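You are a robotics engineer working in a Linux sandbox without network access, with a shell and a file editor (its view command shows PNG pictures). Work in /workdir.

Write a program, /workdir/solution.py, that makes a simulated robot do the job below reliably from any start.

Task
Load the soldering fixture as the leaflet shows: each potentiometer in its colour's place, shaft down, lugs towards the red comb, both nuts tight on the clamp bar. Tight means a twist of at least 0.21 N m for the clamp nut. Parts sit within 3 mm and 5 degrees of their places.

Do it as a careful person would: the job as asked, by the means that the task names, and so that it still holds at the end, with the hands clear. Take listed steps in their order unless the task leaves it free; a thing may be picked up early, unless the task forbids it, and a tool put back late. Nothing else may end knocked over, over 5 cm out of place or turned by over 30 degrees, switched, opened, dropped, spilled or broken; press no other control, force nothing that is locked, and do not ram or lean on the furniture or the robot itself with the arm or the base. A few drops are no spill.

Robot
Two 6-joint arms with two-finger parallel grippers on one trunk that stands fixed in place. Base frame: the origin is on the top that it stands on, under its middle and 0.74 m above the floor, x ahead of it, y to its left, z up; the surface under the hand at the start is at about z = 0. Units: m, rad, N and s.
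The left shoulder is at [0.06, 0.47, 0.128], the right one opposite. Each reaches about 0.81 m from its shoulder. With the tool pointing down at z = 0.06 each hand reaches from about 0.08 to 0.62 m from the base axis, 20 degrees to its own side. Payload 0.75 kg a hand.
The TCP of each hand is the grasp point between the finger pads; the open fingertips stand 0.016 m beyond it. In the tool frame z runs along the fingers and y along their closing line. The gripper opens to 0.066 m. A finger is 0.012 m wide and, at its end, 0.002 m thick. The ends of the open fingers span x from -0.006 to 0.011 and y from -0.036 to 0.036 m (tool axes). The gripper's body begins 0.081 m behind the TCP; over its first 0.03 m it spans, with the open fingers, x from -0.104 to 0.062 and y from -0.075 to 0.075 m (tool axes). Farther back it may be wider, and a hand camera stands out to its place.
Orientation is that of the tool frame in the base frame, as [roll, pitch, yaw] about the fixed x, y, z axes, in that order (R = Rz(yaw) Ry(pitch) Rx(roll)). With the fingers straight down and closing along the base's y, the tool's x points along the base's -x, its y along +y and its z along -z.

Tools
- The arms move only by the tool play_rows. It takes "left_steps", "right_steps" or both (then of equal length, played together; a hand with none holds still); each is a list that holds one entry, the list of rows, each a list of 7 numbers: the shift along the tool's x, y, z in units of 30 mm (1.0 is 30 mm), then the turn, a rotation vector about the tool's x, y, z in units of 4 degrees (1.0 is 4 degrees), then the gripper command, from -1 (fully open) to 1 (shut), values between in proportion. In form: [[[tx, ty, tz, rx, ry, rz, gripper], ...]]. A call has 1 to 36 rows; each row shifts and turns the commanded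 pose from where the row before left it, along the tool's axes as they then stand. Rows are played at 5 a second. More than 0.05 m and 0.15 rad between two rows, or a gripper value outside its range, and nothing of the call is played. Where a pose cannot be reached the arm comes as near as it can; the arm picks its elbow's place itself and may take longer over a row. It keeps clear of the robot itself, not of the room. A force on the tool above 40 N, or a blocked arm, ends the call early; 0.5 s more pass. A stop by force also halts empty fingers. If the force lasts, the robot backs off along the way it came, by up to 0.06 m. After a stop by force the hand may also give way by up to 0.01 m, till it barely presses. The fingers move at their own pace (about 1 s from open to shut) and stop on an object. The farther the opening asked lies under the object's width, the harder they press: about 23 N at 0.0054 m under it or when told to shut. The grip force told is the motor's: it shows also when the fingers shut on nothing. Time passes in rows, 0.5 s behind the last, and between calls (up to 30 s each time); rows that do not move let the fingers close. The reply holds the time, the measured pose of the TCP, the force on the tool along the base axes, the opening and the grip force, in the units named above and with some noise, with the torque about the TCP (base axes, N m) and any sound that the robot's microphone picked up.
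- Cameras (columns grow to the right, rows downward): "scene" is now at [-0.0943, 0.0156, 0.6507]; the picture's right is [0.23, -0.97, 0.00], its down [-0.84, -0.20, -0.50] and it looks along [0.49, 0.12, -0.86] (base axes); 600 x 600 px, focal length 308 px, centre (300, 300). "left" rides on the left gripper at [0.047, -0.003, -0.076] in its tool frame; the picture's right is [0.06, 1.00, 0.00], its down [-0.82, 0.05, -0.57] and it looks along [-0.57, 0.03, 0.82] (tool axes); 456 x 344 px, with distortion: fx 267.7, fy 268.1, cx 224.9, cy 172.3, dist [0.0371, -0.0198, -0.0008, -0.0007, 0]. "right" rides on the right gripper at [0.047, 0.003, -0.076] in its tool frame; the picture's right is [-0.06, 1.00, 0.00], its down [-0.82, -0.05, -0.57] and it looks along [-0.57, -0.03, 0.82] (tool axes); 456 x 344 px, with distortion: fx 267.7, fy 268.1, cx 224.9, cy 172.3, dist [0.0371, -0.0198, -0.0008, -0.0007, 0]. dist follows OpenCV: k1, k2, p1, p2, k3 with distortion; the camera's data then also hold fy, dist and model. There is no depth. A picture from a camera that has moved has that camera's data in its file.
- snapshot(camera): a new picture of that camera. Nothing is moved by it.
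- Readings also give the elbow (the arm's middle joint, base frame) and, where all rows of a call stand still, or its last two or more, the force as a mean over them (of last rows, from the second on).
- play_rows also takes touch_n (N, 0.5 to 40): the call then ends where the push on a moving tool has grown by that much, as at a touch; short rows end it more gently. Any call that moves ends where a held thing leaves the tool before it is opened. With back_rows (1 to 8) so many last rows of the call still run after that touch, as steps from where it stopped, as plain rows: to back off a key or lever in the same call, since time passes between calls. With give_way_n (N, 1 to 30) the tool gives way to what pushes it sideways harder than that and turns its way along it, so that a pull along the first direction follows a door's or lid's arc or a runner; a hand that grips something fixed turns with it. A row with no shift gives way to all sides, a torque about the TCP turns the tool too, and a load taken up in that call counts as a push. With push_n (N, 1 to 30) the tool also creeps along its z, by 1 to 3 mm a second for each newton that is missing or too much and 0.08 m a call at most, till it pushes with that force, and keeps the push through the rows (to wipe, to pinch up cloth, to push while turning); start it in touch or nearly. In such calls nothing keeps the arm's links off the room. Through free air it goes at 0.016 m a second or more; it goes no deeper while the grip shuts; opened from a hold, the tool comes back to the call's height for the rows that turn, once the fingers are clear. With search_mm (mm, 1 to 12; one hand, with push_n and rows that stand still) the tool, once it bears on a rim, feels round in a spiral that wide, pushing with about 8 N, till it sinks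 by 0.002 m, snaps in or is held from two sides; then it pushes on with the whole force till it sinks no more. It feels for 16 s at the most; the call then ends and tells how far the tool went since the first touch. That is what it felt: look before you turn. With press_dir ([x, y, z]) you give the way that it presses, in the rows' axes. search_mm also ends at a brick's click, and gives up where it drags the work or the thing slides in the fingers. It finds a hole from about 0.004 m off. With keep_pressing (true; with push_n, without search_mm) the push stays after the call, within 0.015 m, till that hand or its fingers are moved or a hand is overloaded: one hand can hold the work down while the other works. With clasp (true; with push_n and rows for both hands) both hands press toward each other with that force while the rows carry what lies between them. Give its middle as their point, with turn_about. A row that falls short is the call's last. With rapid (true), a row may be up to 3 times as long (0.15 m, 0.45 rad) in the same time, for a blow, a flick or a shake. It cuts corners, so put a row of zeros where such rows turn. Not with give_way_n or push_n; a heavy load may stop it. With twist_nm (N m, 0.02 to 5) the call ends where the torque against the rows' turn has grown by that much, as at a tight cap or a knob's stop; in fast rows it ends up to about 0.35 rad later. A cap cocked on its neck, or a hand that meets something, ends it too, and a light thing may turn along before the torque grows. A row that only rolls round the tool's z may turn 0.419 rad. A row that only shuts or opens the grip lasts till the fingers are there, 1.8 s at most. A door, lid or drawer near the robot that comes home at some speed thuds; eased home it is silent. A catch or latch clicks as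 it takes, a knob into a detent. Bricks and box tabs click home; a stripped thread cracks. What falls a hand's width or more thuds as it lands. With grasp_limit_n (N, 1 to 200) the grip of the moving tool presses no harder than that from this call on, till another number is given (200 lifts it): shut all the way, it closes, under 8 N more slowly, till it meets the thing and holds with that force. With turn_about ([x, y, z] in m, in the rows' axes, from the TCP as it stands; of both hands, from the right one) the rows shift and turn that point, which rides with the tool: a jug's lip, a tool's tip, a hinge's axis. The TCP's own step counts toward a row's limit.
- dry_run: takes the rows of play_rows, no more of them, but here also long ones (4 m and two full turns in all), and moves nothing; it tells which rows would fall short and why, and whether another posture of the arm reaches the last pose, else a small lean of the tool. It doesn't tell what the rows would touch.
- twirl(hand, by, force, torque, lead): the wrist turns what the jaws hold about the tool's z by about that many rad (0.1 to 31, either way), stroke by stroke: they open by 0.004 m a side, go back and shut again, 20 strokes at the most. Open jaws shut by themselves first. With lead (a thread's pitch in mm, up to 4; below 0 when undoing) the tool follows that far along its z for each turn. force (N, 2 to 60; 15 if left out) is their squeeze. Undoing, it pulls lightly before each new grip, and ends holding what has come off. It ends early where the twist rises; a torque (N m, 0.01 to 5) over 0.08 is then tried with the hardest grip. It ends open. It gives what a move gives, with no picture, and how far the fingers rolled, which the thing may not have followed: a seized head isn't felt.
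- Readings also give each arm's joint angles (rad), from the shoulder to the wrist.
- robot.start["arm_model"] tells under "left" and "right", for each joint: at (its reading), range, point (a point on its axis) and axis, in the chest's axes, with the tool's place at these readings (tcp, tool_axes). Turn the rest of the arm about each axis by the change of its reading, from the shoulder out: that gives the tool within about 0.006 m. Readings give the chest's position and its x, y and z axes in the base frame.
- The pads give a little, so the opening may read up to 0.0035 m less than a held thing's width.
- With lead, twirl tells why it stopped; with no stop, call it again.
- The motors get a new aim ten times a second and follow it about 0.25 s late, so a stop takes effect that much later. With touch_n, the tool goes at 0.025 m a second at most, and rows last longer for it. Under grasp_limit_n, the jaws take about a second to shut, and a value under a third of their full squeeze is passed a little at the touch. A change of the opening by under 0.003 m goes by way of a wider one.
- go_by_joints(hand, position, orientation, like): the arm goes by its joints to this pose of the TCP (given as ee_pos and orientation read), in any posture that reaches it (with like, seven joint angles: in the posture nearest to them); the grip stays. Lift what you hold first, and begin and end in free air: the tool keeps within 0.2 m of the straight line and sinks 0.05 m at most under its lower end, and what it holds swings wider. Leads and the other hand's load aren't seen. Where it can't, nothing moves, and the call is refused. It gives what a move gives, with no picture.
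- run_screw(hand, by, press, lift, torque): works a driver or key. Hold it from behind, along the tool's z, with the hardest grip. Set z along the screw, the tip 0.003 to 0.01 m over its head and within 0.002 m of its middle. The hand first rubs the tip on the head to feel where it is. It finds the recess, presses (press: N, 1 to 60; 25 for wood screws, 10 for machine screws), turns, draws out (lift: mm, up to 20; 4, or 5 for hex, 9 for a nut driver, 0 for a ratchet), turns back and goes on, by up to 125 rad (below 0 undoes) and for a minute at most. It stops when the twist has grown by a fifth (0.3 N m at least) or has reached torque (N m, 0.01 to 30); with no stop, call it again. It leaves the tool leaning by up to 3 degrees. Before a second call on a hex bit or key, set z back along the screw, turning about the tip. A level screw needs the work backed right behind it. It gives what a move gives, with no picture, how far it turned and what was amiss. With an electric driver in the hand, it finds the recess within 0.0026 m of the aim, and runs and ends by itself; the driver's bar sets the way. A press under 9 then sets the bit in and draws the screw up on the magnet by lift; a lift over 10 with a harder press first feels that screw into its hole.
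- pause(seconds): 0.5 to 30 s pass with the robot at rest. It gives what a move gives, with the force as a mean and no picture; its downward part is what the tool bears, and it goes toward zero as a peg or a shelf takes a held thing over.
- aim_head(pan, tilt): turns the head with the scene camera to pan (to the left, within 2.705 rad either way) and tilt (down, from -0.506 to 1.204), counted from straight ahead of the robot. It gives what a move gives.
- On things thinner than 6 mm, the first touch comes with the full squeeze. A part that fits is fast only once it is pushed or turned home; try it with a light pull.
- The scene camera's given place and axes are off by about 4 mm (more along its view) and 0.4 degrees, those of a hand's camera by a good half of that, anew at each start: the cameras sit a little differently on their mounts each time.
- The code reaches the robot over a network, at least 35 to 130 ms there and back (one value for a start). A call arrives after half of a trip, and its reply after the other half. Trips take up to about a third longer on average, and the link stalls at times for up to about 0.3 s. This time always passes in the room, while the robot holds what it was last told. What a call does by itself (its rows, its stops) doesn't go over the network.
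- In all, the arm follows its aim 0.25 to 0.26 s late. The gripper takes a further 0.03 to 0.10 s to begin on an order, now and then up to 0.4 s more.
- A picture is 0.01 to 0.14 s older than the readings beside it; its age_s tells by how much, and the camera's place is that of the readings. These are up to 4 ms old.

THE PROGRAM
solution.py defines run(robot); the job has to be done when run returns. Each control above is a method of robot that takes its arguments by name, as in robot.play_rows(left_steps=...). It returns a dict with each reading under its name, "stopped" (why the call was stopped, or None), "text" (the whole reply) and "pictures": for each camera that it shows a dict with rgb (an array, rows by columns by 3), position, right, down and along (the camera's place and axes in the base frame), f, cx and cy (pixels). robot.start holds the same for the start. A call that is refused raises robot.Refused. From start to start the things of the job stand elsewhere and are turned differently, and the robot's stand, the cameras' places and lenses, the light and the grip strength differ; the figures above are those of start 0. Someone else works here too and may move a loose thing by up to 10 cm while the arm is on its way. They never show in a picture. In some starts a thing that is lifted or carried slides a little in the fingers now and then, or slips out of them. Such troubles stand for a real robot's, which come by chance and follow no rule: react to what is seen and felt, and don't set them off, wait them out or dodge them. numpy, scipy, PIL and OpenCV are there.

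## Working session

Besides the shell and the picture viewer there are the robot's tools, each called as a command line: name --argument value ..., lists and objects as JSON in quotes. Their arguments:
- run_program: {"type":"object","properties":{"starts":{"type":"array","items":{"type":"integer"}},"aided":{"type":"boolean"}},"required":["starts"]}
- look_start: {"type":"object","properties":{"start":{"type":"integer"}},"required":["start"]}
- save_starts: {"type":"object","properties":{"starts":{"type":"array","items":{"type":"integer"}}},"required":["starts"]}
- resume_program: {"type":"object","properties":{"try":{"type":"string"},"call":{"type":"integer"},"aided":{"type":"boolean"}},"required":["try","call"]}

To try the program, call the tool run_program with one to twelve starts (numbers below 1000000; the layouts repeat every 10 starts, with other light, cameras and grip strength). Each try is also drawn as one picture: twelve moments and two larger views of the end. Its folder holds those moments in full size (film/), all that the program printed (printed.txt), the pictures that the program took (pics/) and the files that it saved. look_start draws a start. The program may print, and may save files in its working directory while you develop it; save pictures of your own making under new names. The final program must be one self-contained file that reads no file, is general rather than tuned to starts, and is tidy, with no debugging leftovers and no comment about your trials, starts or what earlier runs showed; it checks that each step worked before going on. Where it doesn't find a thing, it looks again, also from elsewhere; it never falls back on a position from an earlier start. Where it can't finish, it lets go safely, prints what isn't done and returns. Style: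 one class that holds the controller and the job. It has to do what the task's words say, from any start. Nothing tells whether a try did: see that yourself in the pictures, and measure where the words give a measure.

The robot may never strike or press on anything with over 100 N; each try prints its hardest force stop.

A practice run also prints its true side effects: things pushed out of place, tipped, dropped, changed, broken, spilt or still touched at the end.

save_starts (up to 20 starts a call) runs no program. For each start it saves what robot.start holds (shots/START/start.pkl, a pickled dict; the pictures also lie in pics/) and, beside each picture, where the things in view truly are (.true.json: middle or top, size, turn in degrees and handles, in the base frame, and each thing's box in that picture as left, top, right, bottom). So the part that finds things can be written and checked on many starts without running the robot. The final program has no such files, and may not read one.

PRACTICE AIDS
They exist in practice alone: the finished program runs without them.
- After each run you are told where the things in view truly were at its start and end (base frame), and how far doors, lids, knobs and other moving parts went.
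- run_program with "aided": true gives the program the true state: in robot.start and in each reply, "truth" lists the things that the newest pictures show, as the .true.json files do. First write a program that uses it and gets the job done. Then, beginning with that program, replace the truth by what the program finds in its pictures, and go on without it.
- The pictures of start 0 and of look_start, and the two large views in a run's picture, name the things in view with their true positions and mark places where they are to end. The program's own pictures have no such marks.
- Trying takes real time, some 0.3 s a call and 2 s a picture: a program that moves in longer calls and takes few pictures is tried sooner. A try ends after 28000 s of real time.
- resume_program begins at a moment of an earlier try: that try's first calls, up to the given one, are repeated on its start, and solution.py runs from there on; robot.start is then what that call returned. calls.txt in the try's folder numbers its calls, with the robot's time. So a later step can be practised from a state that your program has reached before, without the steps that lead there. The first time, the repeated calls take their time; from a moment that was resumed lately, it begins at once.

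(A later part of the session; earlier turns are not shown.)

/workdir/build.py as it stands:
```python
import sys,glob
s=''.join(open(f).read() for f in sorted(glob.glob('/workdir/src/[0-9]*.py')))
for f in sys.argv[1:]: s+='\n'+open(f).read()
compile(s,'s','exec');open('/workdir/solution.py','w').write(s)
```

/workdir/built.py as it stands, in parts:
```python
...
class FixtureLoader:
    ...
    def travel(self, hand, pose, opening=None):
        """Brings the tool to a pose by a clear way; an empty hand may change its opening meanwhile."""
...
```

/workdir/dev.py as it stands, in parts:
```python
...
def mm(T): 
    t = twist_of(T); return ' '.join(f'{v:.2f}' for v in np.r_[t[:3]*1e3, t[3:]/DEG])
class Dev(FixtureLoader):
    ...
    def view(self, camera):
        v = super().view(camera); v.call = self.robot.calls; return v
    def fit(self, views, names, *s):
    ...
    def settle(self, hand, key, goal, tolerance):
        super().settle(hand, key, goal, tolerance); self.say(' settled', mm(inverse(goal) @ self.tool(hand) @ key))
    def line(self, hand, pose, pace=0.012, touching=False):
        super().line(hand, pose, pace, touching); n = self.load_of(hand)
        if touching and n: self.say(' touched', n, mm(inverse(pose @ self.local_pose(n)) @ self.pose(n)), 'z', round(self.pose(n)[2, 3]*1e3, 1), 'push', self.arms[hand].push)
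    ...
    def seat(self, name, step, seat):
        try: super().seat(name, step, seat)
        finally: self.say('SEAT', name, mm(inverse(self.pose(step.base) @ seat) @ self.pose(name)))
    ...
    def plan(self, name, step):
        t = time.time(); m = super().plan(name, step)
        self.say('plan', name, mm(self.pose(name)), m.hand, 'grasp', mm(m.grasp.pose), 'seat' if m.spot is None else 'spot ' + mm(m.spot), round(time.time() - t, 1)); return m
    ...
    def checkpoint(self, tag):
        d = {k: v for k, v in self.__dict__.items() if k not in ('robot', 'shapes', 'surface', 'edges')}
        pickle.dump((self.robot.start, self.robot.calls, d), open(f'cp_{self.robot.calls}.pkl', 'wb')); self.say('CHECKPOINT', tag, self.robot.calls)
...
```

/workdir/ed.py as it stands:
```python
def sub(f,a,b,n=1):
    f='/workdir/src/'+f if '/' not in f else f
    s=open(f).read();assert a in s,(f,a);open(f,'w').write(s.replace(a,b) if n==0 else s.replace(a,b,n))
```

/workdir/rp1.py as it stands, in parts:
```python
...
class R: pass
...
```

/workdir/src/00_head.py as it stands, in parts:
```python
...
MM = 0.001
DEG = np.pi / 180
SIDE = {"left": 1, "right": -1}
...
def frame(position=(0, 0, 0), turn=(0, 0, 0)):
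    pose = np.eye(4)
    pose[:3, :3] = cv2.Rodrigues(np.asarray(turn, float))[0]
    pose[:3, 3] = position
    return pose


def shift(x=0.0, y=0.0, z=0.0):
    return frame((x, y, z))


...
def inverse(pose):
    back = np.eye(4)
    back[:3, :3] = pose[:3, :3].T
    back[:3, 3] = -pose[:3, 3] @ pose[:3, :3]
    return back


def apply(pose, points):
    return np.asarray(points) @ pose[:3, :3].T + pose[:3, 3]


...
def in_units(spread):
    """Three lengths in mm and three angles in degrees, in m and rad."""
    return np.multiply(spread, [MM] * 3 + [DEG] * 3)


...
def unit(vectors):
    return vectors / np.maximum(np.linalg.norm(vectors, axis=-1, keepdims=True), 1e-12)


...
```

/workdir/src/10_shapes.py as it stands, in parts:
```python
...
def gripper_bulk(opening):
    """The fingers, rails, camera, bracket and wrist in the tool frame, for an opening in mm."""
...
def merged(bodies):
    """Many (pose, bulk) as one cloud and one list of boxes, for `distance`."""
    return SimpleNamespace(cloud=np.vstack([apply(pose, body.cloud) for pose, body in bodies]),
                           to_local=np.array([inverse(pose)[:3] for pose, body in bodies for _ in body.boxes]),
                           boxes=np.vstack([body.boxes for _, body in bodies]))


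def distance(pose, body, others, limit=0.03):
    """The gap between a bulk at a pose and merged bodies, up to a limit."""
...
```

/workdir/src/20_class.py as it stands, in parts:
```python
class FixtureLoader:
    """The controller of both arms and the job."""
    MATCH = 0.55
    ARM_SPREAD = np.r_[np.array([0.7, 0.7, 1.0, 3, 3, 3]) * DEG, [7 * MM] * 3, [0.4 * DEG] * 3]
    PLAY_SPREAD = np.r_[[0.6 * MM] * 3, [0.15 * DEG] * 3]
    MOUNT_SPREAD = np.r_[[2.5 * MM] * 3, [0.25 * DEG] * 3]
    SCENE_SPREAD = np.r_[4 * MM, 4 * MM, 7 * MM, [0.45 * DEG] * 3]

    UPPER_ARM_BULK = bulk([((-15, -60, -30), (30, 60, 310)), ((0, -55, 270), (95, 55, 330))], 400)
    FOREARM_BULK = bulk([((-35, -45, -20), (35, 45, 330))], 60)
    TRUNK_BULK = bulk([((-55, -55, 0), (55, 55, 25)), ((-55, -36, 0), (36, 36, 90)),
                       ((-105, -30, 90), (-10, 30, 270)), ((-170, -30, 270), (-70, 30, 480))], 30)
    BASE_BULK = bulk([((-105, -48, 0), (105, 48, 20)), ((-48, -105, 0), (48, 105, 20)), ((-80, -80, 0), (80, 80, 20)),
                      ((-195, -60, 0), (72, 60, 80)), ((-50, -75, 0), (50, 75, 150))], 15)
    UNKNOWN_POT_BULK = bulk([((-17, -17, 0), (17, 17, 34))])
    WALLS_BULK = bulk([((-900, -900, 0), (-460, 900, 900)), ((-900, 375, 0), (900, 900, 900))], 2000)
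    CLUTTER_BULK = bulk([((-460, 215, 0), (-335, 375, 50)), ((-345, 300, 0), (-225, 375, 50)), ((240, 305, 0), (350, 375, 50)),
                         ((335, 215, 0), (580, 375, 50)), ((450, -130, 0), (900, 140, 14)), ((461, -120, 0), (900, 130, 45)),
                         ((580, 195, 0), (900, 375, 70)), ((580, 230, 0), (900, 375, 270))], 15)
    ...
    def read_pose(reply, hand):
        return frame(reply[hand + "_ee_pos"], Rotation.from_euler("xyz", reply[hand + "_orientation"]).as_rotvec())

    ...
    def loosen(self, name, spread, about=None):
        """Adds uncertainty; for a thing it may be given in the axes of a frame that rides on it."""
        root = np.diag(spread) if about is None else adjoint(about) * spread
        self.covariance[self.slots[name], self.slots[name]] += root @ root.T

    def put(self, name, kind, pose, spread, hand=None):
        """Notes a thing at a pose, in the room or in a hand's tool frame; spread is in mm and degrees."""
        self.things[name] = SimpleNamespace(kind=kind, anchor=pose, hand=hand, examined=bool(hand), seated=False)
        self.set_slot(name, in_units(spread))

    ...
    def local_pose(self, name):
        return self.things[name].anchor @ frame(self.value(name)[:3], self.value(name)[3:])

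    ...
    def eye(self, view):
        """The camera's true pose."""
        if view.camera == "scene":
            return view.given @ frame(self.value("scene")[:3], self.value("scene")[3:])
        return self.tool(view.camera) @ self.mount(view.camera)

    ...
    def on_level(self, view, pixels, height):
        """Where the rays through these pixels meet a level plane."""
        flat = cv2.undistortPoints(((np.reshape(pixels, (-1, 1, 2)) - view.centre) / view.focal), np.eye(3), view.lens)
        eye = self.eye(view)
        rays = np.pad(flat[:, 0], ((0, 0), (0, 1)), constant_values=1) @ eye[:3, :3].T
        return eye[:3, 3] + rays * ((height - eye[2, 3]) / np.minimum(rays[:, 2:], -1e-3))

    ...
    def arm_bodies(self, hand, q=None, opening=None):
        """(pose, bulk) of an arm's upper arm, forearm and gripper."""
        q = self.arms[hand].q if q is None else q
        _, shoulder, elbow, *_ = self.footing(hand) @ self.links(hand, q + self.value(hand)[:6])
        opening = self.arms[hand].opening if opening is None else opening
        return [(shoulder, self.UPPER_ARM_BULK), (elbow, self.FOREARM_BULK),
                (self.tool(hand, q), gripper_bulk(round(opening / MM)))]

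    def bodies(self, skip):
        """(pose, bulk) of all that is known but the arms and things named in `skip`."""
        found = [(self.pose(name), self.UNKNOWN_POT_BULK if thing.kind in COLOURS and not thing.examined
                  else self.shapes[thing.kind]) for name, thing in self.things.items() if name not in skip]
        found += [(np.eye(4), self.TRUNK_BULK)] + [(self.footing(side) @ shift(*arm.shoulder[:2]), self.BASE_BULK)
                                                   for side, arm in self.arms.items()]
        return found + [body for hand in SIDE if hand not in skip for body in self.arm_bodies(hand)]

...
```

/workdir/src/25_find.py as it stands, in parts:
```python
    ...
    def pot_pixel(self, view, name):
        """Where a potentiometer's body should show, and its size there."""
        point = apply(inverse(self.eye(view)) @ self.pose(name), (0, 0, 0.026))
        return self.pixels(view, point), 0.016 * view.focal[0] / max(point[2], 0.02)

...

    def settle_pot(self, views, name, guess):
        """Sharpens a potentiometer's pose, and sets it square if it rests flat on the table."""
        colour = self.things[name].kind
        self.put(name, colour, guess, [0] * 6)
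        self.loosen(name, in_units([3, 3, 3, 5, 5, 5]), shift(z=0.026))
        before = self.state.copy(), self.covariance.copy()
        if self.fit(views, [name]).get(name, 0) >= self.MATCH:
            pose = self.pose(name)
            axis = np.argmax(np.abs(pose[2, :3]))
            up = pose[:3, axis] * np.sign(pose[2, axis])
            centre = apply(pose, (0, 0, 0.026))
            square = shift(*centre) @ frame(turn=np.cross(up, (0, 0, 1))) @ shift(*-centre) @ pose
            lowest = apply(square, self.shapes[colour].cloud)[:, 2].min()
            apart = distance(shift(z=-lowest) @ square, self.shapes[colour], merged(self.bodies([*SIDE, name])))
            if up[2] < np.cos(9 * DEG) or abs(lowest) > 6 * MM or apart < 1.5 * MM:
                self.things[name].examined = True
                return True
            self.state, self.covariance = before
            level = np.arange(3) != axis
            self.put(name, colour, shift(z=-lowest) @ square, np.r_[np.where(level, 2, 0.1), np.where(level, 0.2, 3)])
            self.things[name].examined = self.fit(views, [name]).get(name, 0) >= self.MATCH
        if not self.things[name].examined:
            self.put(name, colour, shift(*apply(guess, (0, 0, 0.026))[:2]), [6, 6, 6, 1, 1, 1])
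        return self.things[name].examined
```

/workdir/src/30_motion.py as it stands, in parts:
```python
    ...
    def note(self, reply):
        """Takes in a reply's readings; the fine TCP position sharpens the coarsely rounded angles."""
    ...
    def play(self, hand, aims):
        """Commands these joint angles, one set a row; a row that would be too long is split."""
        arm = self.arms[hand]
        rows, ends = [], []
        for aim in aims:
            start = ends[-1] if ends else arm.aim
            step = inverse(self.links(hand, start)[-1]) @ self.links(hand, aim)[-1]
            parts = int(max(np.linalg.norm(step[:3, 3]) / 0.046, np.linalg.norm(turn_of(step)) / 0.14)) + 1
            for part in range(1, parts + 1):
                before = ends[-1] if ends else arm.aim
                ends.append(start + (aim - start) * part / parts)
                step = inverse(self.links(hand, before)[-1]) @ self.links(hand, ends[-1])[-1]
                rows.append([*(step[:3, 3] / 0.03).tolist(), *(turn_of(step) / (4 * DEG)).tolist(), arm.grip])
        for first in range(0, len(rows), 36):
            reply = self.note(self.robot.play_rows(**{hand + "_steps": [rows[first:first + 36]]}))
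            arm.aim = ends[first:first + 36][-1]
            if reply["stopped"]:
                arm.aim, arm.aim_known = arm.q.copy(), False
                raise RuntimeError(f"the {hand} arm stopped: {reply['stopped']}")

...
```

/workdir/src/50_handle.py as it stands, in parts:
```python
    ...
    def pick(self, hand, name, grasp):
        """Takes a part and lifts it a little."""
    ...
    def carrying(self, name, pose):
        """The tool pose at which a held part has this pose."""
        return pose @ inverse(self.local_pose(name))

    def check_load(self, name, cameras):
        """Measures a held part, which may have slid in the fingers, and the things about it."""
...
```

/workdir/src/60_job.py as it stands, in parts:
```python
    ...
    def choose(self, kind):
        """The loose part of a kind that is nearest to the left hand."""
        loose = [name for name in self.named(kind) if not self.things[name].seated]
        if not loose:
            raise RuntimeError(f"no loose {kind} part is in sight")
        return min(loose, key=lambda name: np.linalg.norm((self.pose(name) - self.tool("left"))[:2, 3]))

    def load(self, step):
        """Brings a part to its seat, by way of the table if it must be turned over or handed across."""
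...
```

View /workdir/runs/013_start0/film.png

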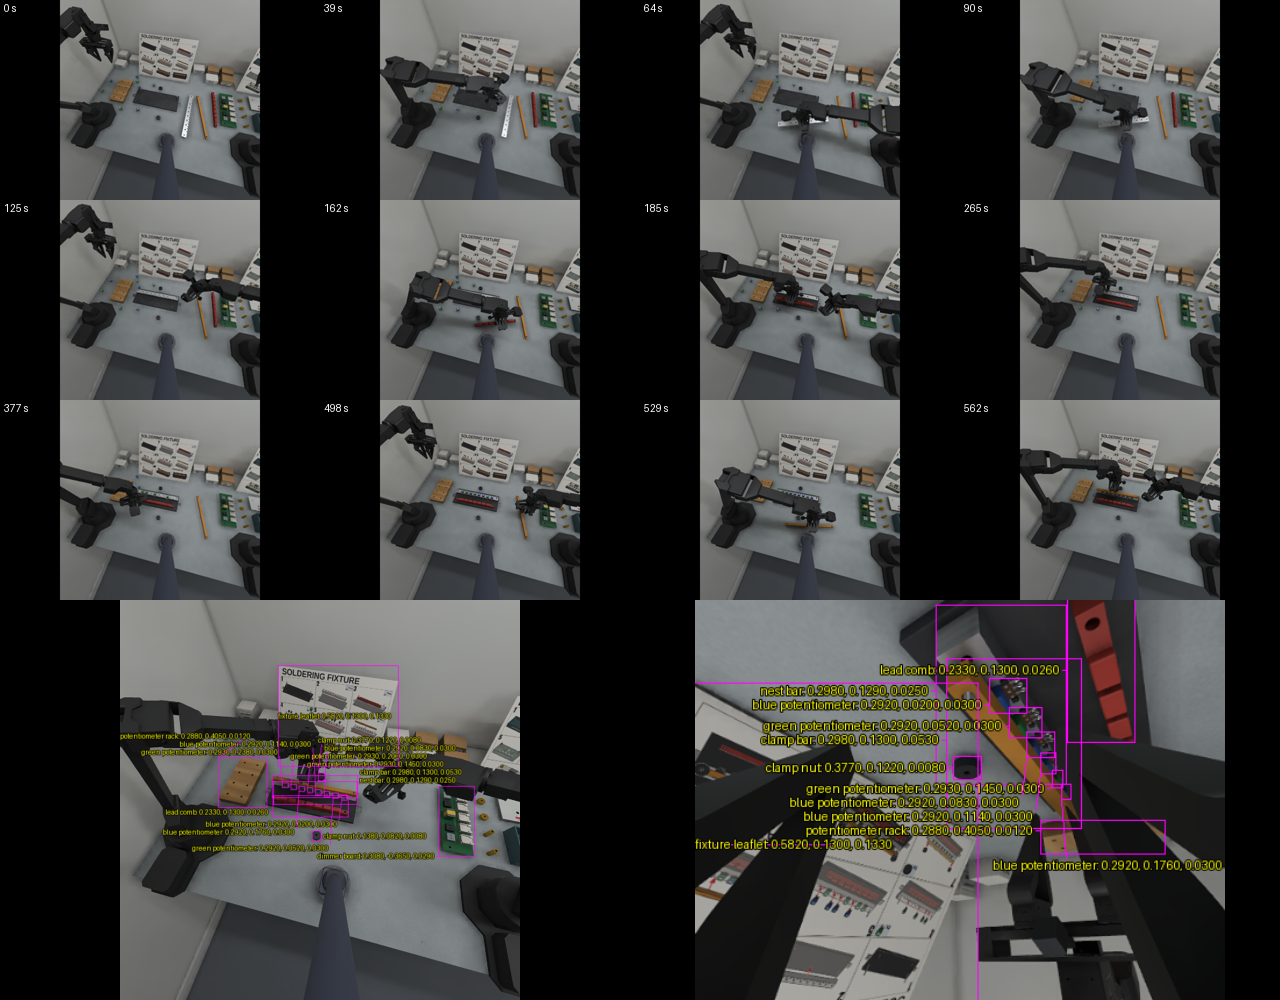

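```bash
cd /workdir; sed -n '/^\[307 /,/^\[319 /p' runs/013_start0/printed.txt | cut -c1-260; echo; sed -n '/^\[132 /,/^\[166 /p' runs/013_start0/printed.txt | cut -c1-260
```

```text
[307 500s]   glide r 1  dq [-0.26 -2.97  3.67  0.17 -6.46 -3.67] miss mm [0.13 0.09 0.13] F [-0.3, 0.5, 1.6]
[307 500s]  settled -0.13 0.11 -0.12 -0.36 -0.13 -0.16
[308 501s]   grip right 0 0.0132 22.8
[309 503s]   glide r 5  dq [ 1.22  8.65  1.46 -6.56  2.65  5.16] miss mm [-0.35 -1.87 -3.11] F [0.4, -0.4, -3.9]
[309 503s]   route right 0.018 3 [97.57  4.42 49.4 ] [ 1.49  0.52  1.43 -0.01  1.18 -0.29] 0.4
[310 508s]   glide r 19  dq [ 2.38 -2.67  6.29  3.11 -1.6   0.96] miss mm [-1.83 -1.28 -0.48] F [-0.4, -5.5, -1.1]
[312 508s]   fit 92 ['right', 'scene'] {'clamp': 0.97, 'plate': 0.94, 'rack': 0.99, 'nest': 0.33, 'comb': 0.57, 'nut 9': 0.94} dr 0.04 -0.08 -0.01 -0.00 -0.01 0.07 | in hand 0.68 -0.07 0.21 0.01 0.08 -0.20
[313 511s]   glide r 5  dq [-2.37  2.08 -8.15 -1.72  5.53 -3.85] miss mm [1.55 1.23 1.22] F [-0.8, 1.1, 1.4]
[314 512s]   glide r 1  dq [-0.51 -0.06  1.83 -0.46 -0.84 -3.89] miss mm [ 0.29 -0.46 -0.47] F [0.2, 2.6, -0.1]
[314 512s]  settled -0.43 -0.24 -0.48 -0.09 0.10 0.21
[315 513s]   glide r 1 touch dq [ 1.55 -6.74 -4.76 -2.86 12.94 -1.59] miss mm [-0.25 -0.26  4.49] F [0.4, 0.8, 0.7]
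[315 513s]  touched clamp -0.25 0.25 4.50 -0.12 0.12 0.25 z 3.3 push 0.7
[316 514s]   glide r 4 touch dq [-1.23 -8.95 -4.93 -2.1  12.59 -3.13] miss mm [0.96 0.02 5.59] F [0.8, 2.5, 0.9]
[316 514s]  touched clamp -0.14 -1.00 5.59 -0.12 -0.04 0.16 z 2.6 push 0.9
[317 516s]   glide r 4 touch dq [ -1.94 -10.6   -5.72  -2.38  14.63  -3.4 ] miss mm [1.35 0.04 6.59] F [0.1, 1.9, 0.0]
[317 516s]  touched clamp -0.17 -1.39 6.59 -0.14 -0.06 0.14 z 1.6 push 0.0
[317 516s] release clamp 0.00 0.00 1.59 -0.14 -0.06 0.14
[318 517s]   grip right 0.025 0.0254 0.1
[319 519s]   glide r 5  dq [ 1.87 -1.17 -9.68  1.26 12.34  0.43] miss mm [-1.07  0.73  3.25] F [0.0, -1.2, -3.2]

[132 228s]   fit 39 ['left'] {'plate': 0.99, 'nest': 0.86, 'comb': 0.62, 'green 2': 0.82} dl 0.01 0.17 0.05 0.00 -0.01 0.01
[132 228s] SEAT green 2 -0.14 0.09 -0.69 -0.55 0.02 0.33
[132 228s] CHECKPOINT the green potentiometer for place 1 132
[132 228s]   route left 0.018 3 [388.44 310.13  87.18] [-0.45  0.16  1.85  0.04  1.17  1.12] 0.4
[133 232s]   glide l 10  dq [ 3.59  1.19 -5.39  6.14  6.81 -0.2 ] miss mm [1.37 2.1  1.02] F [-3.1, 1.7, -1.0]
[134 232s]   fit 40 ['left'] {'plate': 0.76, 'nest': 0.86, 'nut 9': 0.84} dl 1.98 -0.33 -0.67 0.08 0.10 -0.08
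[134 232s]   fit 41 ['left'] {'green 1': 0.91} dl 0.01 0.02 -0.11 -0.01 0.02 0.00
[134 232s] plan green 1 382.94 311.86 -1.64 -5.60 7.65 60.31 left grasp -0.00 -2.60 42.00 127.28 127.28 -0.00 seat 0.5
[134 232s]   route left 0.018 2 [387.84 316.64  67.88] [-0.35  0.19  1.9  -0.14  1.11  0.25] 0.0
[135 236s]   glide l 11  dq [ 0.39 -0.55  2.96 -1.39 -2.46  3.58] miss mm [-0.45  0.11 -0.54] F [0.8, -1.3, 2.2]
[136 236s]   fit 42 ['left'] {'plate': 0.65, 'rack': 0.7, 'green 1': 0.76, 'blue 7': 0.98} dl 0.28 0.48 -0.03 -0.22 -0.22 -0.13
[137 238s]   glide l 4  dq [-0.3  -3.22  0.94  0.2  -0.91  0.78] miss mm [ 0.07 -0.09  0.97] F [0.5, 0.4, 1.3]
[138 239s]   glide l 1  dq [-0.4   0.78  2.   -0.09  0.01 -1.08] miss mm [-0.81  0.11 -0.78] F [-0.4, 0.9, 0.9]
[139 239s]   glide l 1  dq [-1.29  1.62  0.04 -0.1   3.52 -0.57] miss mm [-1.03 -0.23 -0.59] F [-1.8, 1.4, 0.5]
[140 240s]   glide l 1  dq [-0.04  1.75  4.35 -1.66 -2.98  3.19] miss mm [-1.12  0.15 -1.71] F [-2.3, 1.1, -0.6]
[141 241s]   glide l 1  dq [-0.07 -0.12  4.18 -2.22 -5.05  3.52] miss mm [-0.54 -0.13 -0.97] F [-2.5, 1.2, -0.8]
[141 241s]  settled 0.35 -0.25 1.05 -0.06 0.36 0.11
[142 242s]   grip left 0 0.0158 23.3
[143 244s]   glide l 5  dq [-0.62  5.4  -7.34 -0.62  4.35  3.26] miss mm [ 1.1  -0.83 -0.08] F [-1.0, -0.6, -2.0]
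[143 244s]   route left 0.018 3 [290.45 206.86  90.53] [-0.84  0.09  1.93  0.05  1.15  2.29] 0.7
[144 251s]   glide l 29  dq [ 4.72  8.75 -9.37  2.08  1.3  -1.36] miss mm [ 3.22 -0.43 -0.61] F [0.5, -0.4, 1.0]
[145 251s]   fit 43 ['left'] {'plate': 0.97, 'rack': 0.83, 'nest': 0.84, 'comb': 0.97, 'green 1': 0.81, 'green 2': 0.75, 'blue 7': 0.83} dl 0.34 0.29 -0.14 0.19 0.17 0.08 | in hand -0.06 -0.06 0.23 0.14 -0.10 -0.04
[146 253s]   glide l 4  dq [-0.95 -4.71  3.9  -0.98 -3.6   0.31] miss mm [-0.64 -0.07  0.66] F [-0.2, -0.6, 1.1]
[147 253s]   fit 44 ['left'] {'plate': 0.91, 'nest': 0.85, 'comb': 1.0, 'green 1': 0.86, 'green 2': 0.75} dl 0.07 0.12 0.06 0.02 0.01 -0.04 | in hand -0.01 -0.10 0.16 -0.35 -0.04 0.08
[148 254s]   glide l 1  dq [-1.79 -1.81  2.18  0.52 -5.47 -2.29] miss mm [-0.11 -0.7   0.08] F [-0.2, -0.8, 0.9]
[149 255s]   glide l 1  dq [-2.06 -0.65  3.37  0.24  1.   -2.07] miss mm [-1.4   0.49 -0.67] F [0.4, -0.8, 0.4]
[150 256s]   glide l 1  dq [-0.09  3.48  0.49 -0.58  5.2  -0.77] miss mm [-1.03  0.93 -1.4 ] F [-0.1, 1.6, 0.1]
[151 257s]   glide l 1  dq [ 2.58 -0.44  0.13 -3.88  0.42  6.62] miss mm [0.11 0.25 0.12] F [1.3, -2.4, -0.9]
[151 257s]  settled -0.06 -0.12 0.06 -0.25 -0.50 -0.07
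[152 258s]   glide l 5 touch dq [ 2.55 -8.27 -2.97 -1.47  3.43  2.79] miss mm [ 1.02 -0.12  3.77] F [-2.2, 0.9, 9.3]
[152 258s]  touched green 1 0.39 1.22 3.78 0.25 -0.38 0.03 z 33.3 push 9.3
[153 260s]   glide l 5 touch dq [-0.75 -5.9   5.84  2.63 -3.99 -2.12] miss mm [-0.47  0.79  0.56] F [0.0, -0.2, -2.3]
[153 260s]  touched green 1 -0.74 -0.28 0.57 0.26 -0.08 0.01 z 45.1 push -2.3
[154 262s]   glide l 4  dq [ 1.52 -1.61  5.77 -0.14 -6.19 -1.08] miss mm [-0.05  0.82 -0.96] F [-0.1, 0.3, 0.7]
[155 262s]   fit 45 ['left'] {'plate': 0.96, 'nest': 0.86, 'comb': 0.98, 'green 1': 0.96, 'green 2': 0.81, 'blue 7': 0.92} dl -0.06 -0.26 -0.18 0.03 0.04 0.05 | in hand 0.14 -0.48 0.18 -0.81 -0.13 0.02
[156 263s]   glide l 1  dq [ 0.17  1.1   0.03 -0.08  6.19 -2.43] miss mm [-0.84  1.   -0.42] F [-2.4, 2.1, 1.0]
[157 264s]   glide l 1  dq [ 0.14  1.77  0.74  0.86 -1.15 -2.67] miss mm [ 0.07  0.22 -0.83] F [0.0, 0.3, 1.9]
[157 264s]  settled -0.30 0.08 -1.15 -0.73 -0.17 0.13
[158 266s]   glide l 5 touch dq [ -0.    -5.   -11.86   2.3    8.3    0.58] miss mm [ 2.12 -1.72  4.96] F [-1.1, 0.2, 13.8]
[158 266s]  touched green 1 1.92 2.45 4.97 0.42 -0.28 -0.08 z 34.5 push 13.8
[159 267s]   glide l 5 touch dq [-2.24 -6.89  1.55  2.05 -1.2  -0.7 ] miss mm [-0.32 -0.31  2.08] F [-1.0, 0.6, -3.4]
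[159 267s]  touched green 1 0.47 -0.08 2.10 0.33 -0.21 -0.14 z 46.6 push -3.4
[160 269s]   glide l 4  dq [ 0.94 -5.47 -0.72  0.23 -4.33  4.25] miss mm [ 1.18 -0.75  2.19] F [0.0, -0.7, 0.9]
[161 269s]   fit 46 ['left'] {'plate': 0.95, 'nest': 0.85, 'comb': 0.93, 'green 1': 0.98, 'green 2': 0.78, 'blue 7': 0.95} dl 0.07 0.06 0.15 0.01 0.03 -0.03 | in hand 0.19 -0.09 0.04 0.07 -0.18 0.04
[162 270s]   glide l 1  dq [ 2.68  3.65 -2.05 -1.55  4.02 -1.43] miss mm [ 0.32  0.7  -0.79] F [-1.6, 0.9, 0.1]
[163 271s]   glide l 1  dq [ 0.04  1.1  -0.32  0.82  2.93  1.35] miss mm [-0.24  0.5  -0.31] F [-0.9, 0.2, 1.5]
[164 272s]   glide l 1  dq [ 0.    0.21  0.07  0.89  2.66 -0.01] miss mm [-0.26  0.53 -0.1 ] F [-0.5, 0.6, 0.1]
[165 273s]   glide l 1  dq [-0.16  0.1   0.22  0.81  2.75 -0.07] miss mm [-0.36  0.53 -0.1 ] F [-0.5, 0.9, 0.5]
[165 273s]  settled -0.64 -0.41 -1.32 -0.45 0.11 -0.10
[166 274s]   glide l 5 touch dq [ 0.12  5.24 -6.1  -2.1   1.72  2.27] miss mm [ 0.75 -1.3  -0.3 ] F [-0.3, 1.3, 2.2]
```

```bash
cd /workdir; python - <<'E'
import pickle,re,collections
import numpy as np
start,log=pickle.load(open('runs/013_start0/log.pkl','rb'))
for i in (313,314,315):
    n,k,r=log[i];print(i+1,n,np.round(list(k.values())[0],4).tolist());print(r['text'][:600] if i!=314 else r['text']);print()
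c=collections.Counter()
for i,(n,k,r) in enumerate(log):
    for l in r['text'].splitlines():
        if not l.startswith(('left_','right_','chest','head','t:')): c[re.sub(r'[-\d.]+','#',l)[:200]]+=1
for k,v in c.items(): print(v,k)
print(log[314][2].keys())
E
```

```text
314 play_rows [[[-0.0188, 0.0581, -0.0007, -0.0009, -0.0009, -0.0177, 1.0], [0.0003, 0.0523, 0.0368, 0.0005, -0.0059, 0.0313, 1.0]]]
t: 511.9
left_ee_pos: [0.3335, 0.4225, 0.2754]
left_orientation: [3.11, -0.037, -3.133]
left_wrist_force: [-0.2, 0.1, 0.5]
left_wrist_torque: [0.01, -0.06, 0.04]
left_opening: 0.0274
left_grip_force: 0.1
left_joint angles: [0.188, -0.232, 0.0, 1.665, -0.024, 1.752, 0.192]
left_elbow: [0.0489, 0.4721, 0.4341]
right_ee_pos: [0.1018, 0.0078, 0.0224]
right_orientation: [-3.13, 0.007, -1.349]
right_wrist_force: [0.2, 2.6, -0.1]
right_wrist_torque: [-0.14, 0.02, -0.02]
right_opening: 0.0132
right_grip_force: 22.6
right_joint angles: [1.487, 0.55, 0.0, 1.47, -0.01, 1.112, -0.302]
right_elbow: [0.0769

315 play_rows [[[-0.0064, 0.0209, -0.0, -0.045, -0.0138, 0.0238, 1.0], [-0.0013, 0.0149, 0.1807, -0.0279, -0.0065, 0.0199, 1.0]]]
t: 512.8
left_ee_pos: [0.3334, 0.4225, 0.2754]
left_orientation: [3.11, -0.037, -3.133]
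left_wrist_force: [1.2, -1.0, -0.2]
left_wrist_torque: [-0.01, -0.03, 0.02]
left_opening: 0.0274
left_grip_force: 0.1
left_joint angles: [0.188, -0.232, 0.0, 1.665, -0.024, 1.752, 0.192]
left_elbow: [0.0489, 0.4721, 0.4341]
right_ee_pos: [0.1013, 0.0079, 0.0222]
right_orientation: [-3.13, 0.007, -1.347]
right_wrist_force: [0.4, 0.8, 0.7]
right_wrist_torque: [-0.14, 0.04, 0.0]
right_opening: 0.0132
right_grip_force: 23.3
right_joint angles: [1.489, 0.552, 0.0, 1.471, -0.01, 1.112, -0.3]
right_elbow: [0.0769, -0.2629, 0.3529]
right hand out of reach, approached as far as the arm can: row 2 (row 2: the arm would meet the robot's body; short by 0.005 m and 0.0 rad)
right joints allow a turn about the tool's z of: [3.316, -0.873]
chest position: [-0.0, -0.0, 0.1278]
chest axes: [[1.0, 0.0, 0.0], [0.0, 1.0, 0.0], [0.0, 0.0, 1.0]]
head pan, tilt: [0.234, 1.044]

316 play_rows [[[0.0186, -0.0595, 0.0003, 0.001, 0.0006, 0.0558, 1.0], [0.0111, -0.0166, -0.1146, 0.0244, 0.0256, -0.03, 1.0], [-0.0012, -0.0024, 0.0699, -0.0097, -0.0102, 0.0207, 1.0], [-0.0012, -0.0025, 0.0699, -0.0097, -0.0102, 0.0208, 1.0], [-0.0006, -0.0013, 0.0349, -0.0048, -0.0051, 0.0104, 1.0]]]
t: 514.4
left_ee_pos: [0.3334, 0.4226, 0.2755]
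left_orientation: [3.11, -0.037, -3.133]
left_wrist_force: [1.0, -0.1, 0.0]
left_wrist_torque: [-0.01, -0.02, -0.01]
left_opening: 0.0274
left_grip_force: 0.1
left_joint angles: [0.188, -0.234, 0.0, 1.665, -0.024, 1.752, 0.192]
left_elbow: [0.0489, 0.4721, 0.4341]
right_ee_pos: [0.1025, 0.0082, 0.0215]
right_orientation: [-3.13, 0.009, -1.349]
right_wrist_force: [0.8, 2.5, 0.9]
right_wrist_torque: [-0.12, 0.04, -0.01]
right_opening: 0.0132
right_grip_force: 23.2
right_joint angles: [1.485, 0.552, 0.0, 1.473, -0.01, 1.107, -0.302]
right_elbow: [0.0

50 right joints allow a turn about the tool's z of: [#, #]
90 taken
204 left joints allow a turn about the tool's z of: [#, #]
1 right hand out of reach, approached as far as the arm can: row # (row #: the arm would meet the robot's body; short by # m and # rad)
dict_keys(['stopped', 'text', 't', 'left_ee_pos', 'left_orientation', 'left_wrist_force', 'left_wrist_torque', 'left_opening', 'left_grip_force', 'left_joint angles', 'left_elbow', 'right_ee_pos', 'right_orientation', 'right_wrist_force', 'right_wrist_torque', 'right_opening', 'right_grip_force', 'right_joint angles', 'right_elbow', 'right hand out of reach, approached as far as the arm can', "right joints allow a turn about the tool's z of", 'chest position', 'chest axes', 'head pan, tilt', 'pictures'])
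```

```bash
cd /workdir; cat > rp5.py <<'E'
from rp1 import *
start,log=pickle.load(open('runs/013_start0/log.pkl','rb'))
s,c,d=pickle.load(open('runs/013_start0/cp_301.pkl','rb'));r=R();r.start=s;L=FixtureLoader(r);L.__dict__.update(d)
T=merged([(np.eye(4),L.TRUNK_BULK)])
for i,(n,k,rep) in enumerate(log):
    if n!='play_rows':continue
    L.note(rep);h=list(k)[0][:-6]
    g=[distance(*b,T,0.06) for b in L.arm_bodies(h)];g0=distance(L.read_pose(rep,h),gripper_bulk(14),T,.06)
    if min(g)<0.05: print(i+1,h,np.array(g)*1e3,round(g0*1e3,1),rep[h+'_ee_pos'],rep[h+'_orientation'])
E
python rp5.py; python - <<'E'
import cv2,numpy as np
ims=[cv2.imread(f'/workdir/runs/013_start0/f{n:03d}_left.jpg') for n in (41,42)]
cv2.imwrite('/workdir/tmp/m.jpg',np.hstack(ims))
E
```

```text
31 right [60.   57.63 15.96] 27.3 [0.1027, 0.0483, 0.05] [-3.126, 0.019, -1.192]
34 right [60.   56.19 11.25] 12.9 [0.1006, 0.0473, 0.0258] [-3.131, 0.011, -1.176]
35 right [60.   56.08 11.05] 11.4 [0.1004, 0.0472, 0.0243] [-3.131, 0.012, -1.176]
36 right [60.   57.45  8.88] 7.7 [0.1013, 0.0465, 0.0203] [-3.135, 0.012, -1.18]
37 right [60.   57.13  8.67] 7.5 [0.1013, 0.0465, 0.0202] [-3.133, 0.011, -1.18]
38 right [60.   55.61  5.3 ] 6.0 [0.1002, 0.0475, 0.0191] [-3.128, 0.015, -1.18]
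39 right [60.   55.56  6.66] 22.0 [0.1003, 0.0436, 0.0436] [-3.131, 0.004, -1.18]
41 left [60.   60.    7.32] 35.0 [0.1143, 0.0422, 0.0491] [3.107, -0.026, 1.913]
44 left [60.   60.    8.02] 31.6 [0.1142, 0.0449, 0.046] [3.103, -0.038, 1.904]
45 left [60.   60.    5.51] 10.4 [0.1141, 0.0446, 0.0246] [3.103, -0.037, 1.902]
46 left [60.   60.    5.62] 8.0 [0.114, 0.0452, 0.0222] [3.103, -0.037, 1.902]
47 left [60.   60.    8.68] 7.0 [0.114, 0.046, 0.0212] [3.103, -0.04, 1.904]
48 left [60.   60.   13.94] 35.5 [0.1149, 0.0448, 0.0501] [3.1, -0.037, 1.906]
77 right [60.   60.   38.14] 37.8 [0.1244, -0.0271, 0.05] [-3.133, -0.003, -1.185]
80 right [60.   60.   15.67] 15.8 [0.1244, -0.0258, 0.0279] [-3.123, 0.007, -1.18]
81 right [60.  60.  12.1] 12.3 [0.1244, -0.0267, 0.0249] [-3.119, -0.002, -1.178]
82 right [60.   60.    8.56] 9.4 [0.1251, -0.0264, 0.0209] [-3.12, 0.0, -1.181]
83 right [60.   60.    8.67] 9.6 [0.1252, -0.0263, 0.021] [-3.12, 0.0, -1.181]
84 right [60.   60.   34.73] 34.5 [0.1249, -0.0259, 0.0475] [-3.122, -0.002, -1.18]
86 left [60.   60.   34.77] 38.8 [0.136, -0.0298, 0.0484] [3.107, -0.035, 1.918]
89 left [60.   60.   10.86] 19.9 [0.1376, -0.0263, 0.0216] [3.102, -0.037, 1.911]
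90 left [60.   60.    8.52] 18.6 [0.1371, -0.0262, 0.0187] [3.103, -0.04, 1.911]
91 left [60.   60.    9.33] 18.7 [0.1367, -0.0264, 0.0198] [3.103, -0.044, 1.911]
92 left [60.  60.   9.6] 18.6 [0.1362, -0.0267, 0.0199] [3.107, -0.044, 1.911]
93 left [60.  60.  11.8] 19.9 [0.1366, -0.0293, 0.0224] [3.108, -0.037, 1.909]
94 left [60.   60.   13.01] 20.8 [0.1373, -0.0301, 0.0235] [3.107, -0.035, 1.91]
95 left [60.   60.   39.61] 41.4 [0.1372, -0.0308, 0.0512] [3.103, -0.035, 1.91]
310 right [60.   58.52 19.74] 22.6 [0.1001, 0.0076, 0.0485] [-3.135, 0.007, -1.358]
313 right [60.  60.  13.2] 12.0 [0.1031, 0.0094, 0.0251] [-3.13, 0.009, -1.351]
314 right [60.   59.27 10.55] 9.4 [0.1018, 0.0078, 0.0224] [-3.13, 0.007, -1.349]
315 right [60.   58.68 10.28] 9.2 [0.1013, 0.0079, 0.0222] [-3.13, 0.007, -1.347]
316 right [60.   59.89  9.52] 8.4 [0.1025, 0.0082, 0.0215] [-3.13, 0.009, -1.349]
317 right [60.   60.    8.49] 7.4 [0.1029, 0.0082, 0.0205] [-3.13, 0.009, -1.349]
318 right [60.   60.    7.95] 6.9 [0.1028, 0.0084, 0.02] [-3.13, 0.01, -1.349]
319 right [60.   59.33 15.3 ] 24.1 [0.1018, 0.0091, 0.0513] [-3.131, 0.01, -1.349]
321 left [60.   60.   19.26] 33.2 [0.1177, 0.0044, 0.0473] [3.109, -0.042, 1.735]
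324 left [60.   60.   15.37] 30.1 [0.1144, 0.0043, 0.0447] [3.11, -0.033, 1.735]
325 left [60.   59.45  8.92] 6.6 [0.1127, 0.0071, 0.0211] [3.11, -0.04, 1.738]
326 left [60.   59.36  6.29] 4.6 [0.1142, 0.0076, 0.0192] [3.102, -0.044, 1.735]
327 left [60.   59.37  5.95] 4.3 [0.1142, 0.0077, 0.0189] [3.102, -0.044, 1.735]
328 left [60.   59.66 20.45] 30.1 [0.1144, 0.0085, 0.0458] [3.101, -0.044, 1.741]
```

View /workdir/tmp/m.jpg

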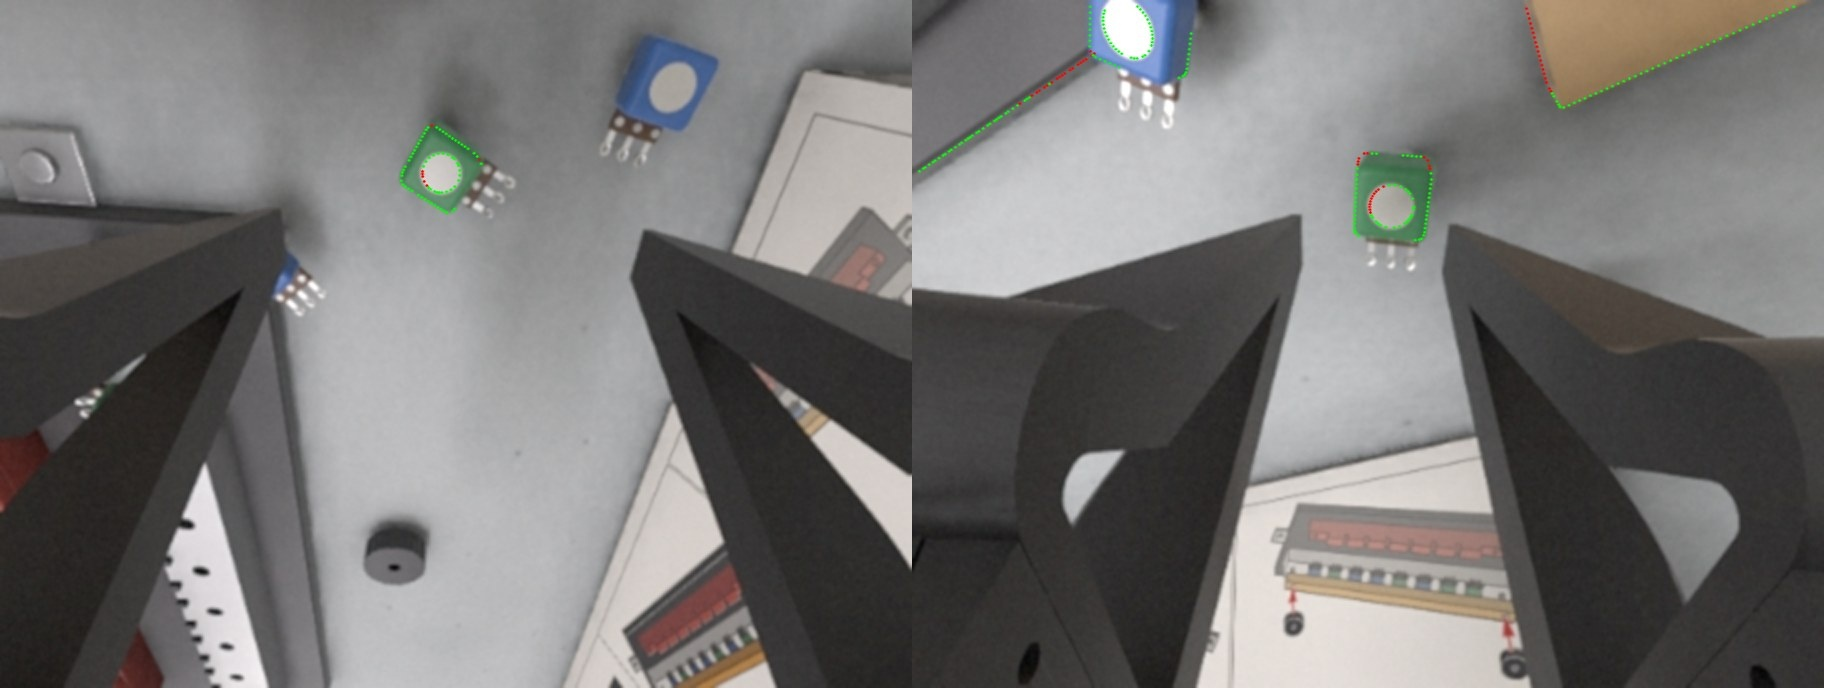

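```bash
cd /workdir; python - <<'E'
from ed import sub
s=open('src/25_find.py').read()
a=s.index("    def settle_pot(")
s=s[:a]+'''    def settle_pot(self, views, name, guess):
        """Sharpens a potentiometer's pose, and sets it square if it may as well rest flat on the table."""
        colour, model = self.things[name].kind, self.shapes[self.things[name].kind]
        self.put(name, colour, guess, [0] * 6)
        self.loosen(name, in_units([3, 3, 3, 7, 7, 7]), shift(z=0.026))
        before = self.state.copy(), self.covariance.copy()
        match = self.fit(views, [name], [name]).get(name, 0)
        free, pose = (self.state, self.covariance), self.pose(name)
        axis, centre = np.argmax(np.abs(pose[2, :3])), apply(pose, (0, 0, 0.026))
        up = pose[:3, axis] * np.sign(pose[2, axis])
        square = shift(*centre) @ frame(turn=unit(np.cross(up, (0, 0, 1))) * np.arccos(min(up[2], 1))) @ shift(*-centre) @ pose
        lowest = apply(square, model.cloud)[:, 2].min()
        square = shift(*self.on_level(views[-1], self.pot_pixel(views[-1], name)[0], centre[2] - lowest)[0] - centre) @ square
        if up[2] > np.cos(20 * DEG) and abs(lowest) < 9 * MM and distance(square, model, merged(self.bodies([*SIDE, name]))) > -MM:
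            self.state, self.covariance = before
            level = np.arange(3) != axis
            self.put(name, colour, square, np.r_[np.where(level, 2, 0.1), np.where(level, 0.2, 3)])
            if self.fit(views, [name], [name]).get(name, 0) >= max(self.MATCH, match - 0.06):
                match = 1
            else:
                (self.state, self.covariance), self.things[name].anchor = free, guess
        if match < self.MATCH:
            self.put(name, colour, shift(*centre[:2]), [6, 6, 6, 1, 1, 1])
        self.things[name].examined = match >= self.MATCH
        return self.things[name].examined

'''
open('src/25_find.py','w').write(s)
sub('30_motion.py','''            if reply["stopped"]:
                arm.aim, arm.aim_known = arm.q.copy(), False
                raise RuntimeError(f"the {hand} arm stopped: {reply['stopped']}")''','''            if reply["stopped"] or "out of reach" in reply["text"]:
                arm.aim, arm.aim_known = arm.q.copy(), False
                raise RuntimeError(f"the {hand} arm stopped: {reply['stopped'] or 'out of reach'}")''')
sub('20_class.py',"((-55, -36, 0), (36, 36, 90))","((-55, -36, 0), (36, 36, 115))")
E
cat > e2.py <<'E'
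RESUME='/workdir/runs/013_start0/cp_346.pkl'
def experiment(L):
    L.note(L.robot._r.start)
    step=L.todo[11];name=L.choose(step.kind)
    move=L.plan(name,step);L.pick(move.hand,name,move.grasp);seat=move.seat
    at=lambda h,x=0,y=0,a=0: shift(z=h)@L.pose(step.base)@seat@frame((x*MM,y*MM,0),(0,0,a*DEG))
    L.travel('left',L.carrying(name,at(step.rise+0.014)))
    cams=['left']
    L.check_load(name,cams)
    L.line('left',L.carrying(name,at(step.rise+0.005)),0.005)
    L.check_load(name,cams)
    L.checkpoint('above')
    for x,y,a in [(0,0,0),(0,1.2,0),(0,-1.2,0),(1.2,0,0),(-1.2,0,0),(2.5,0,0),(0,0,0)]:
        L.line('left',L.carrying(name,at(step.rise+0.005)),0.005)
        L.check_load(name,cams)
        L.settle('left',L.local_pose(name),at(step.rise+0.0025,x,y,a),[.3,.3,1.2,.7,.7,5])
        b=mm(inverse(at(step.rise))@L.pose(name))
        L.line('left',L.carrying(name,at(step.rise-0.005,x,y,a)),0.003,touching=True)
        print('TRY',x,y,a,'from',b,'to',mm(inverse(at(step.rise))@L.pose(name)),L.robot.last['left_wrist_force'],L.robot.last['left_wrist_torque'])
        L.check_load(name,cams);L.view('scene');L.checkpoint('down')
        L.line('left',L.carrying(name,at(step.rise+0.010)),0.005,touching=True)
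E
python build.py dev.py e2.py
```

```text
(no output)
```

resume_program --try "013_start0" --call 346

```text
start 0: the program ran to its end; ended at 586 s after 14 calls; force stops 0; side effects: row nut1 is still touched; picture: runs/014_start0/film.png
truly, at the start (base frame, m): nest bar middle [0.205, -0.105, 0.013], turned -4.0 degrees; clamp bar middle [0.225, -0.197, 0.007], turned 13.0 degrees; lead comb middle [0.294, -0.278, 0.014], turned -177.0 degrees; green potentiometer middle [0.141, 0.342, 0.016], turned 21.0 degrees; green potentiometer middle [0.395, 0.313, 0.016], turned 61.0 degrees; blue potentiometer middle [0.352, 0.523, 0.016], turned 94.0 degrees; green potentiometer middle [0.389, 0.175, 0.016], turned 38.0 degrees; blue potentiometer middle [0.44, 0.332, 0.016], turned -13.0 degrees; blue potentiometer middle [0.343, 0.28, 0.016], turned 44.0 degrees; green potentiometer middle [0.247, 0.542, 0.016], turned 86.0 degrees; blue potentiometer middle [0.157, 0.233, 0.016], turned -151.0 degrees; clamp nut middle [0.138, 0.082, 0.008], turned 68.0 degrees; clamp nut middle [0.377, 0.122, 0.008], turned 94.0 degrees; thumb nut middle [0.403, -0.468, 0.008], turned 90.0 degrees; thumb nut middle [0.338, -0.468, 0.008], turned 90.0 degrees; spacer middle [0.273, -0.468, 0.017], turned 90.0 degrees
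truly, at the end (base frame, m): nest bar middle [0.298, 0.129, 0.025], turned -90.0 degrees; clamp bar middle [0.298, 0.13, 0.053], turned -90.0 degrees; lead comb middle [0.233, 0.13, 0.026], turned 90.0 degrees; green potentiometer middle [0.293, 0.145, 0.03], turned -90.0 degrees; green potentiometer middle [0.293, 0.206, 0.03], turned -90.0 degrees; blue potentiometer middle [0.292, 0.02, 0.03], turned -89.0 degrees; green potentiometer middle [0.293, 0.238, 0.03], turned -90.0 degrees; blue potentiometer middle [0.292, 0.083, 0.03], turned -90.0 degrees; blue potentiometer middle [0.292, 0.114, 0.03], turned -90.0 degrees; green potentiometer middle [0.292, 0.052, 0.03], turned -89.0 degrees; blue potentiometer middle [0.292, 0.176, 0.03], turned -90.0 degrees; clamp nut middle [0.138, 0.082, 0.008], turned 68.0 degrees; clamp nut middle [0.297, 0.27, 0.081], turned 94.0 degrees; potentiometer rack middle [0.288, 0.405, 0.012], turned -90.0 degrees; dimmer board middle [0.308, -0.365, 0.029], turned 0.0 degrees; spacer middle [0.273, -0.468, 0.017], turned 90.0 degrees
6.44 -10.57  -1.92  -2.93  13.44] miss mm [ 4.14  3.35 -1.48] F [0.3, -0.3, -2.3]
[347 567s]   route left 0.018 3 [372.29 122.34  49.  ] [-0.83  0.52  1.43  0.03  1.24 -0.31] 0.5
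[348 573s]   glide l 23  dq [ 4.27 -5.27  0.05  3.24 -0.29  5.08] miss mm [2.23 1.5  2.52] F [0.7, -1.0, 1.6]
[349 573s]   fit 97 ['left'] {'plate': 1.0, 'nut 9': 0.71} dl 0.09 -0.27 -0.54 -0.00 0.01 -0.02
[350 574s]   glide l 1  dq [ 0.44 -2.54  1.74  1.94 -1.36 -2.47] miss mm [0.37 0.44 0.73] F [0.3, -0.2, 1.9]
[351 576s]   glide l 4  dq [ 0.48  4.69  2.31 -1.53 -8.45  2.64] miss mm [ 0.26 -0.33 -2.87] F [1.0, -1.1, 1.2]
[352 576s]   glide l 1  dq [-0.7   4.47  0.78  0.29 -0.68  1.8 ] miss mm [-0.62  0.24 -2.35] F [-1.5, 1.7, -1.2]
[353 578s]   glide l 1  dq [ 0.45  0.34  4.51 -2.12 -1.62  3.37] miss mm [-0.94  0.75 -1.37] F [-2.3, 2.6, -0.3]
[354 578s]   glide l 1  dq [-0.28  0.41 -1.   -0.73  0.61  2.27] miss mm [-0.08 -0.3   0.07] F [-2.6, 3.2, 0.5]
[354 578s]  settled -0.16 -0.32 -0.03 -0.13 0.67 0.13
[355 579s]   grip left 0 0.0284 23.3
[356 581s]   glide l 5  dq [ 0.16 -2.07 -1.7   1.23  7.14 -1.24] miss mm [-0.29  0.75  1.49] F [-0.2, -0.1, -2.8]
[356 581s]   route left 0.018 3 [293.92 270.79 104.29] [-0.69 -0.04  2.05  0.03  1.18 -0.17] 0.3
[357 584s]   glide l 10  dq [ -6.42   0.41   1.19   3.06  -1.54 -11.24] miss mm [-1.01 -1.11 -0.46] F [3.1, -2.9, -0.4]
[358 584s]   fit 98 ['left'] {'plate': 0.15, 'rack': 1.0, 'nest': 0.77, 'comb': 0.68, 'clamp': 0.52, 'nut 9': 0.55} dl 0.26 -0.59 -0.33 0.01 0.20 -0.00 | in hand 0.84 -0.32 0.44 0.14 0.03 -0.14
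[358 584s]   fit 99 ['left'] {'nut 9': 0.55} dl 0.00 -0.00 -0.00 -0.00 -0.00 0.00 | in hand 0.70 -0.59 -0.39 -2.16 -3.90 -0.16
[359 586s]   glide l 5  dq [-3.06 -0.26 -0.1  -4.06 -2.16 -2.49] miss mm [-0.71 -1.65  0.08] F [-2.7, 1.7, -0.5]
[360 586s]   fit 100 ['left'] {'plate': 0.36, 'rack': 1.0, 'nest': 0.82, 'comb': 0.94, 'nut 9': 0.6} dl -0.11 0.19 0.27 -0.07 0.02 0.06 | in hand -0.15 0.18 0.19 0.15 -0.14 -0.33
[360 586s]   fit 101 ['left'] {'nut 9': 0.49} dl 0.00 0.00 0.00 0.00 0.00 0.00 | in hand 0.00 0.00 0.00 0.00 0.00 0.00
Traceback (most recent call last):
  File "solution.py", line 1601, in run
    try: experiment(L)
         ~~~~~~~~~~^^^
  File "solution.py", line 1615, in experiment
    L.check_load(name,cams)
    ~~~~~~~~~~~~^^^^^^^^^^^
  File "solution.py", line 1402, in check_load
    raise RuntimeError(f"the {thing.kind} part has shifted in the fingers")
RuntimeError: the nut part has shifted in the fingers
```

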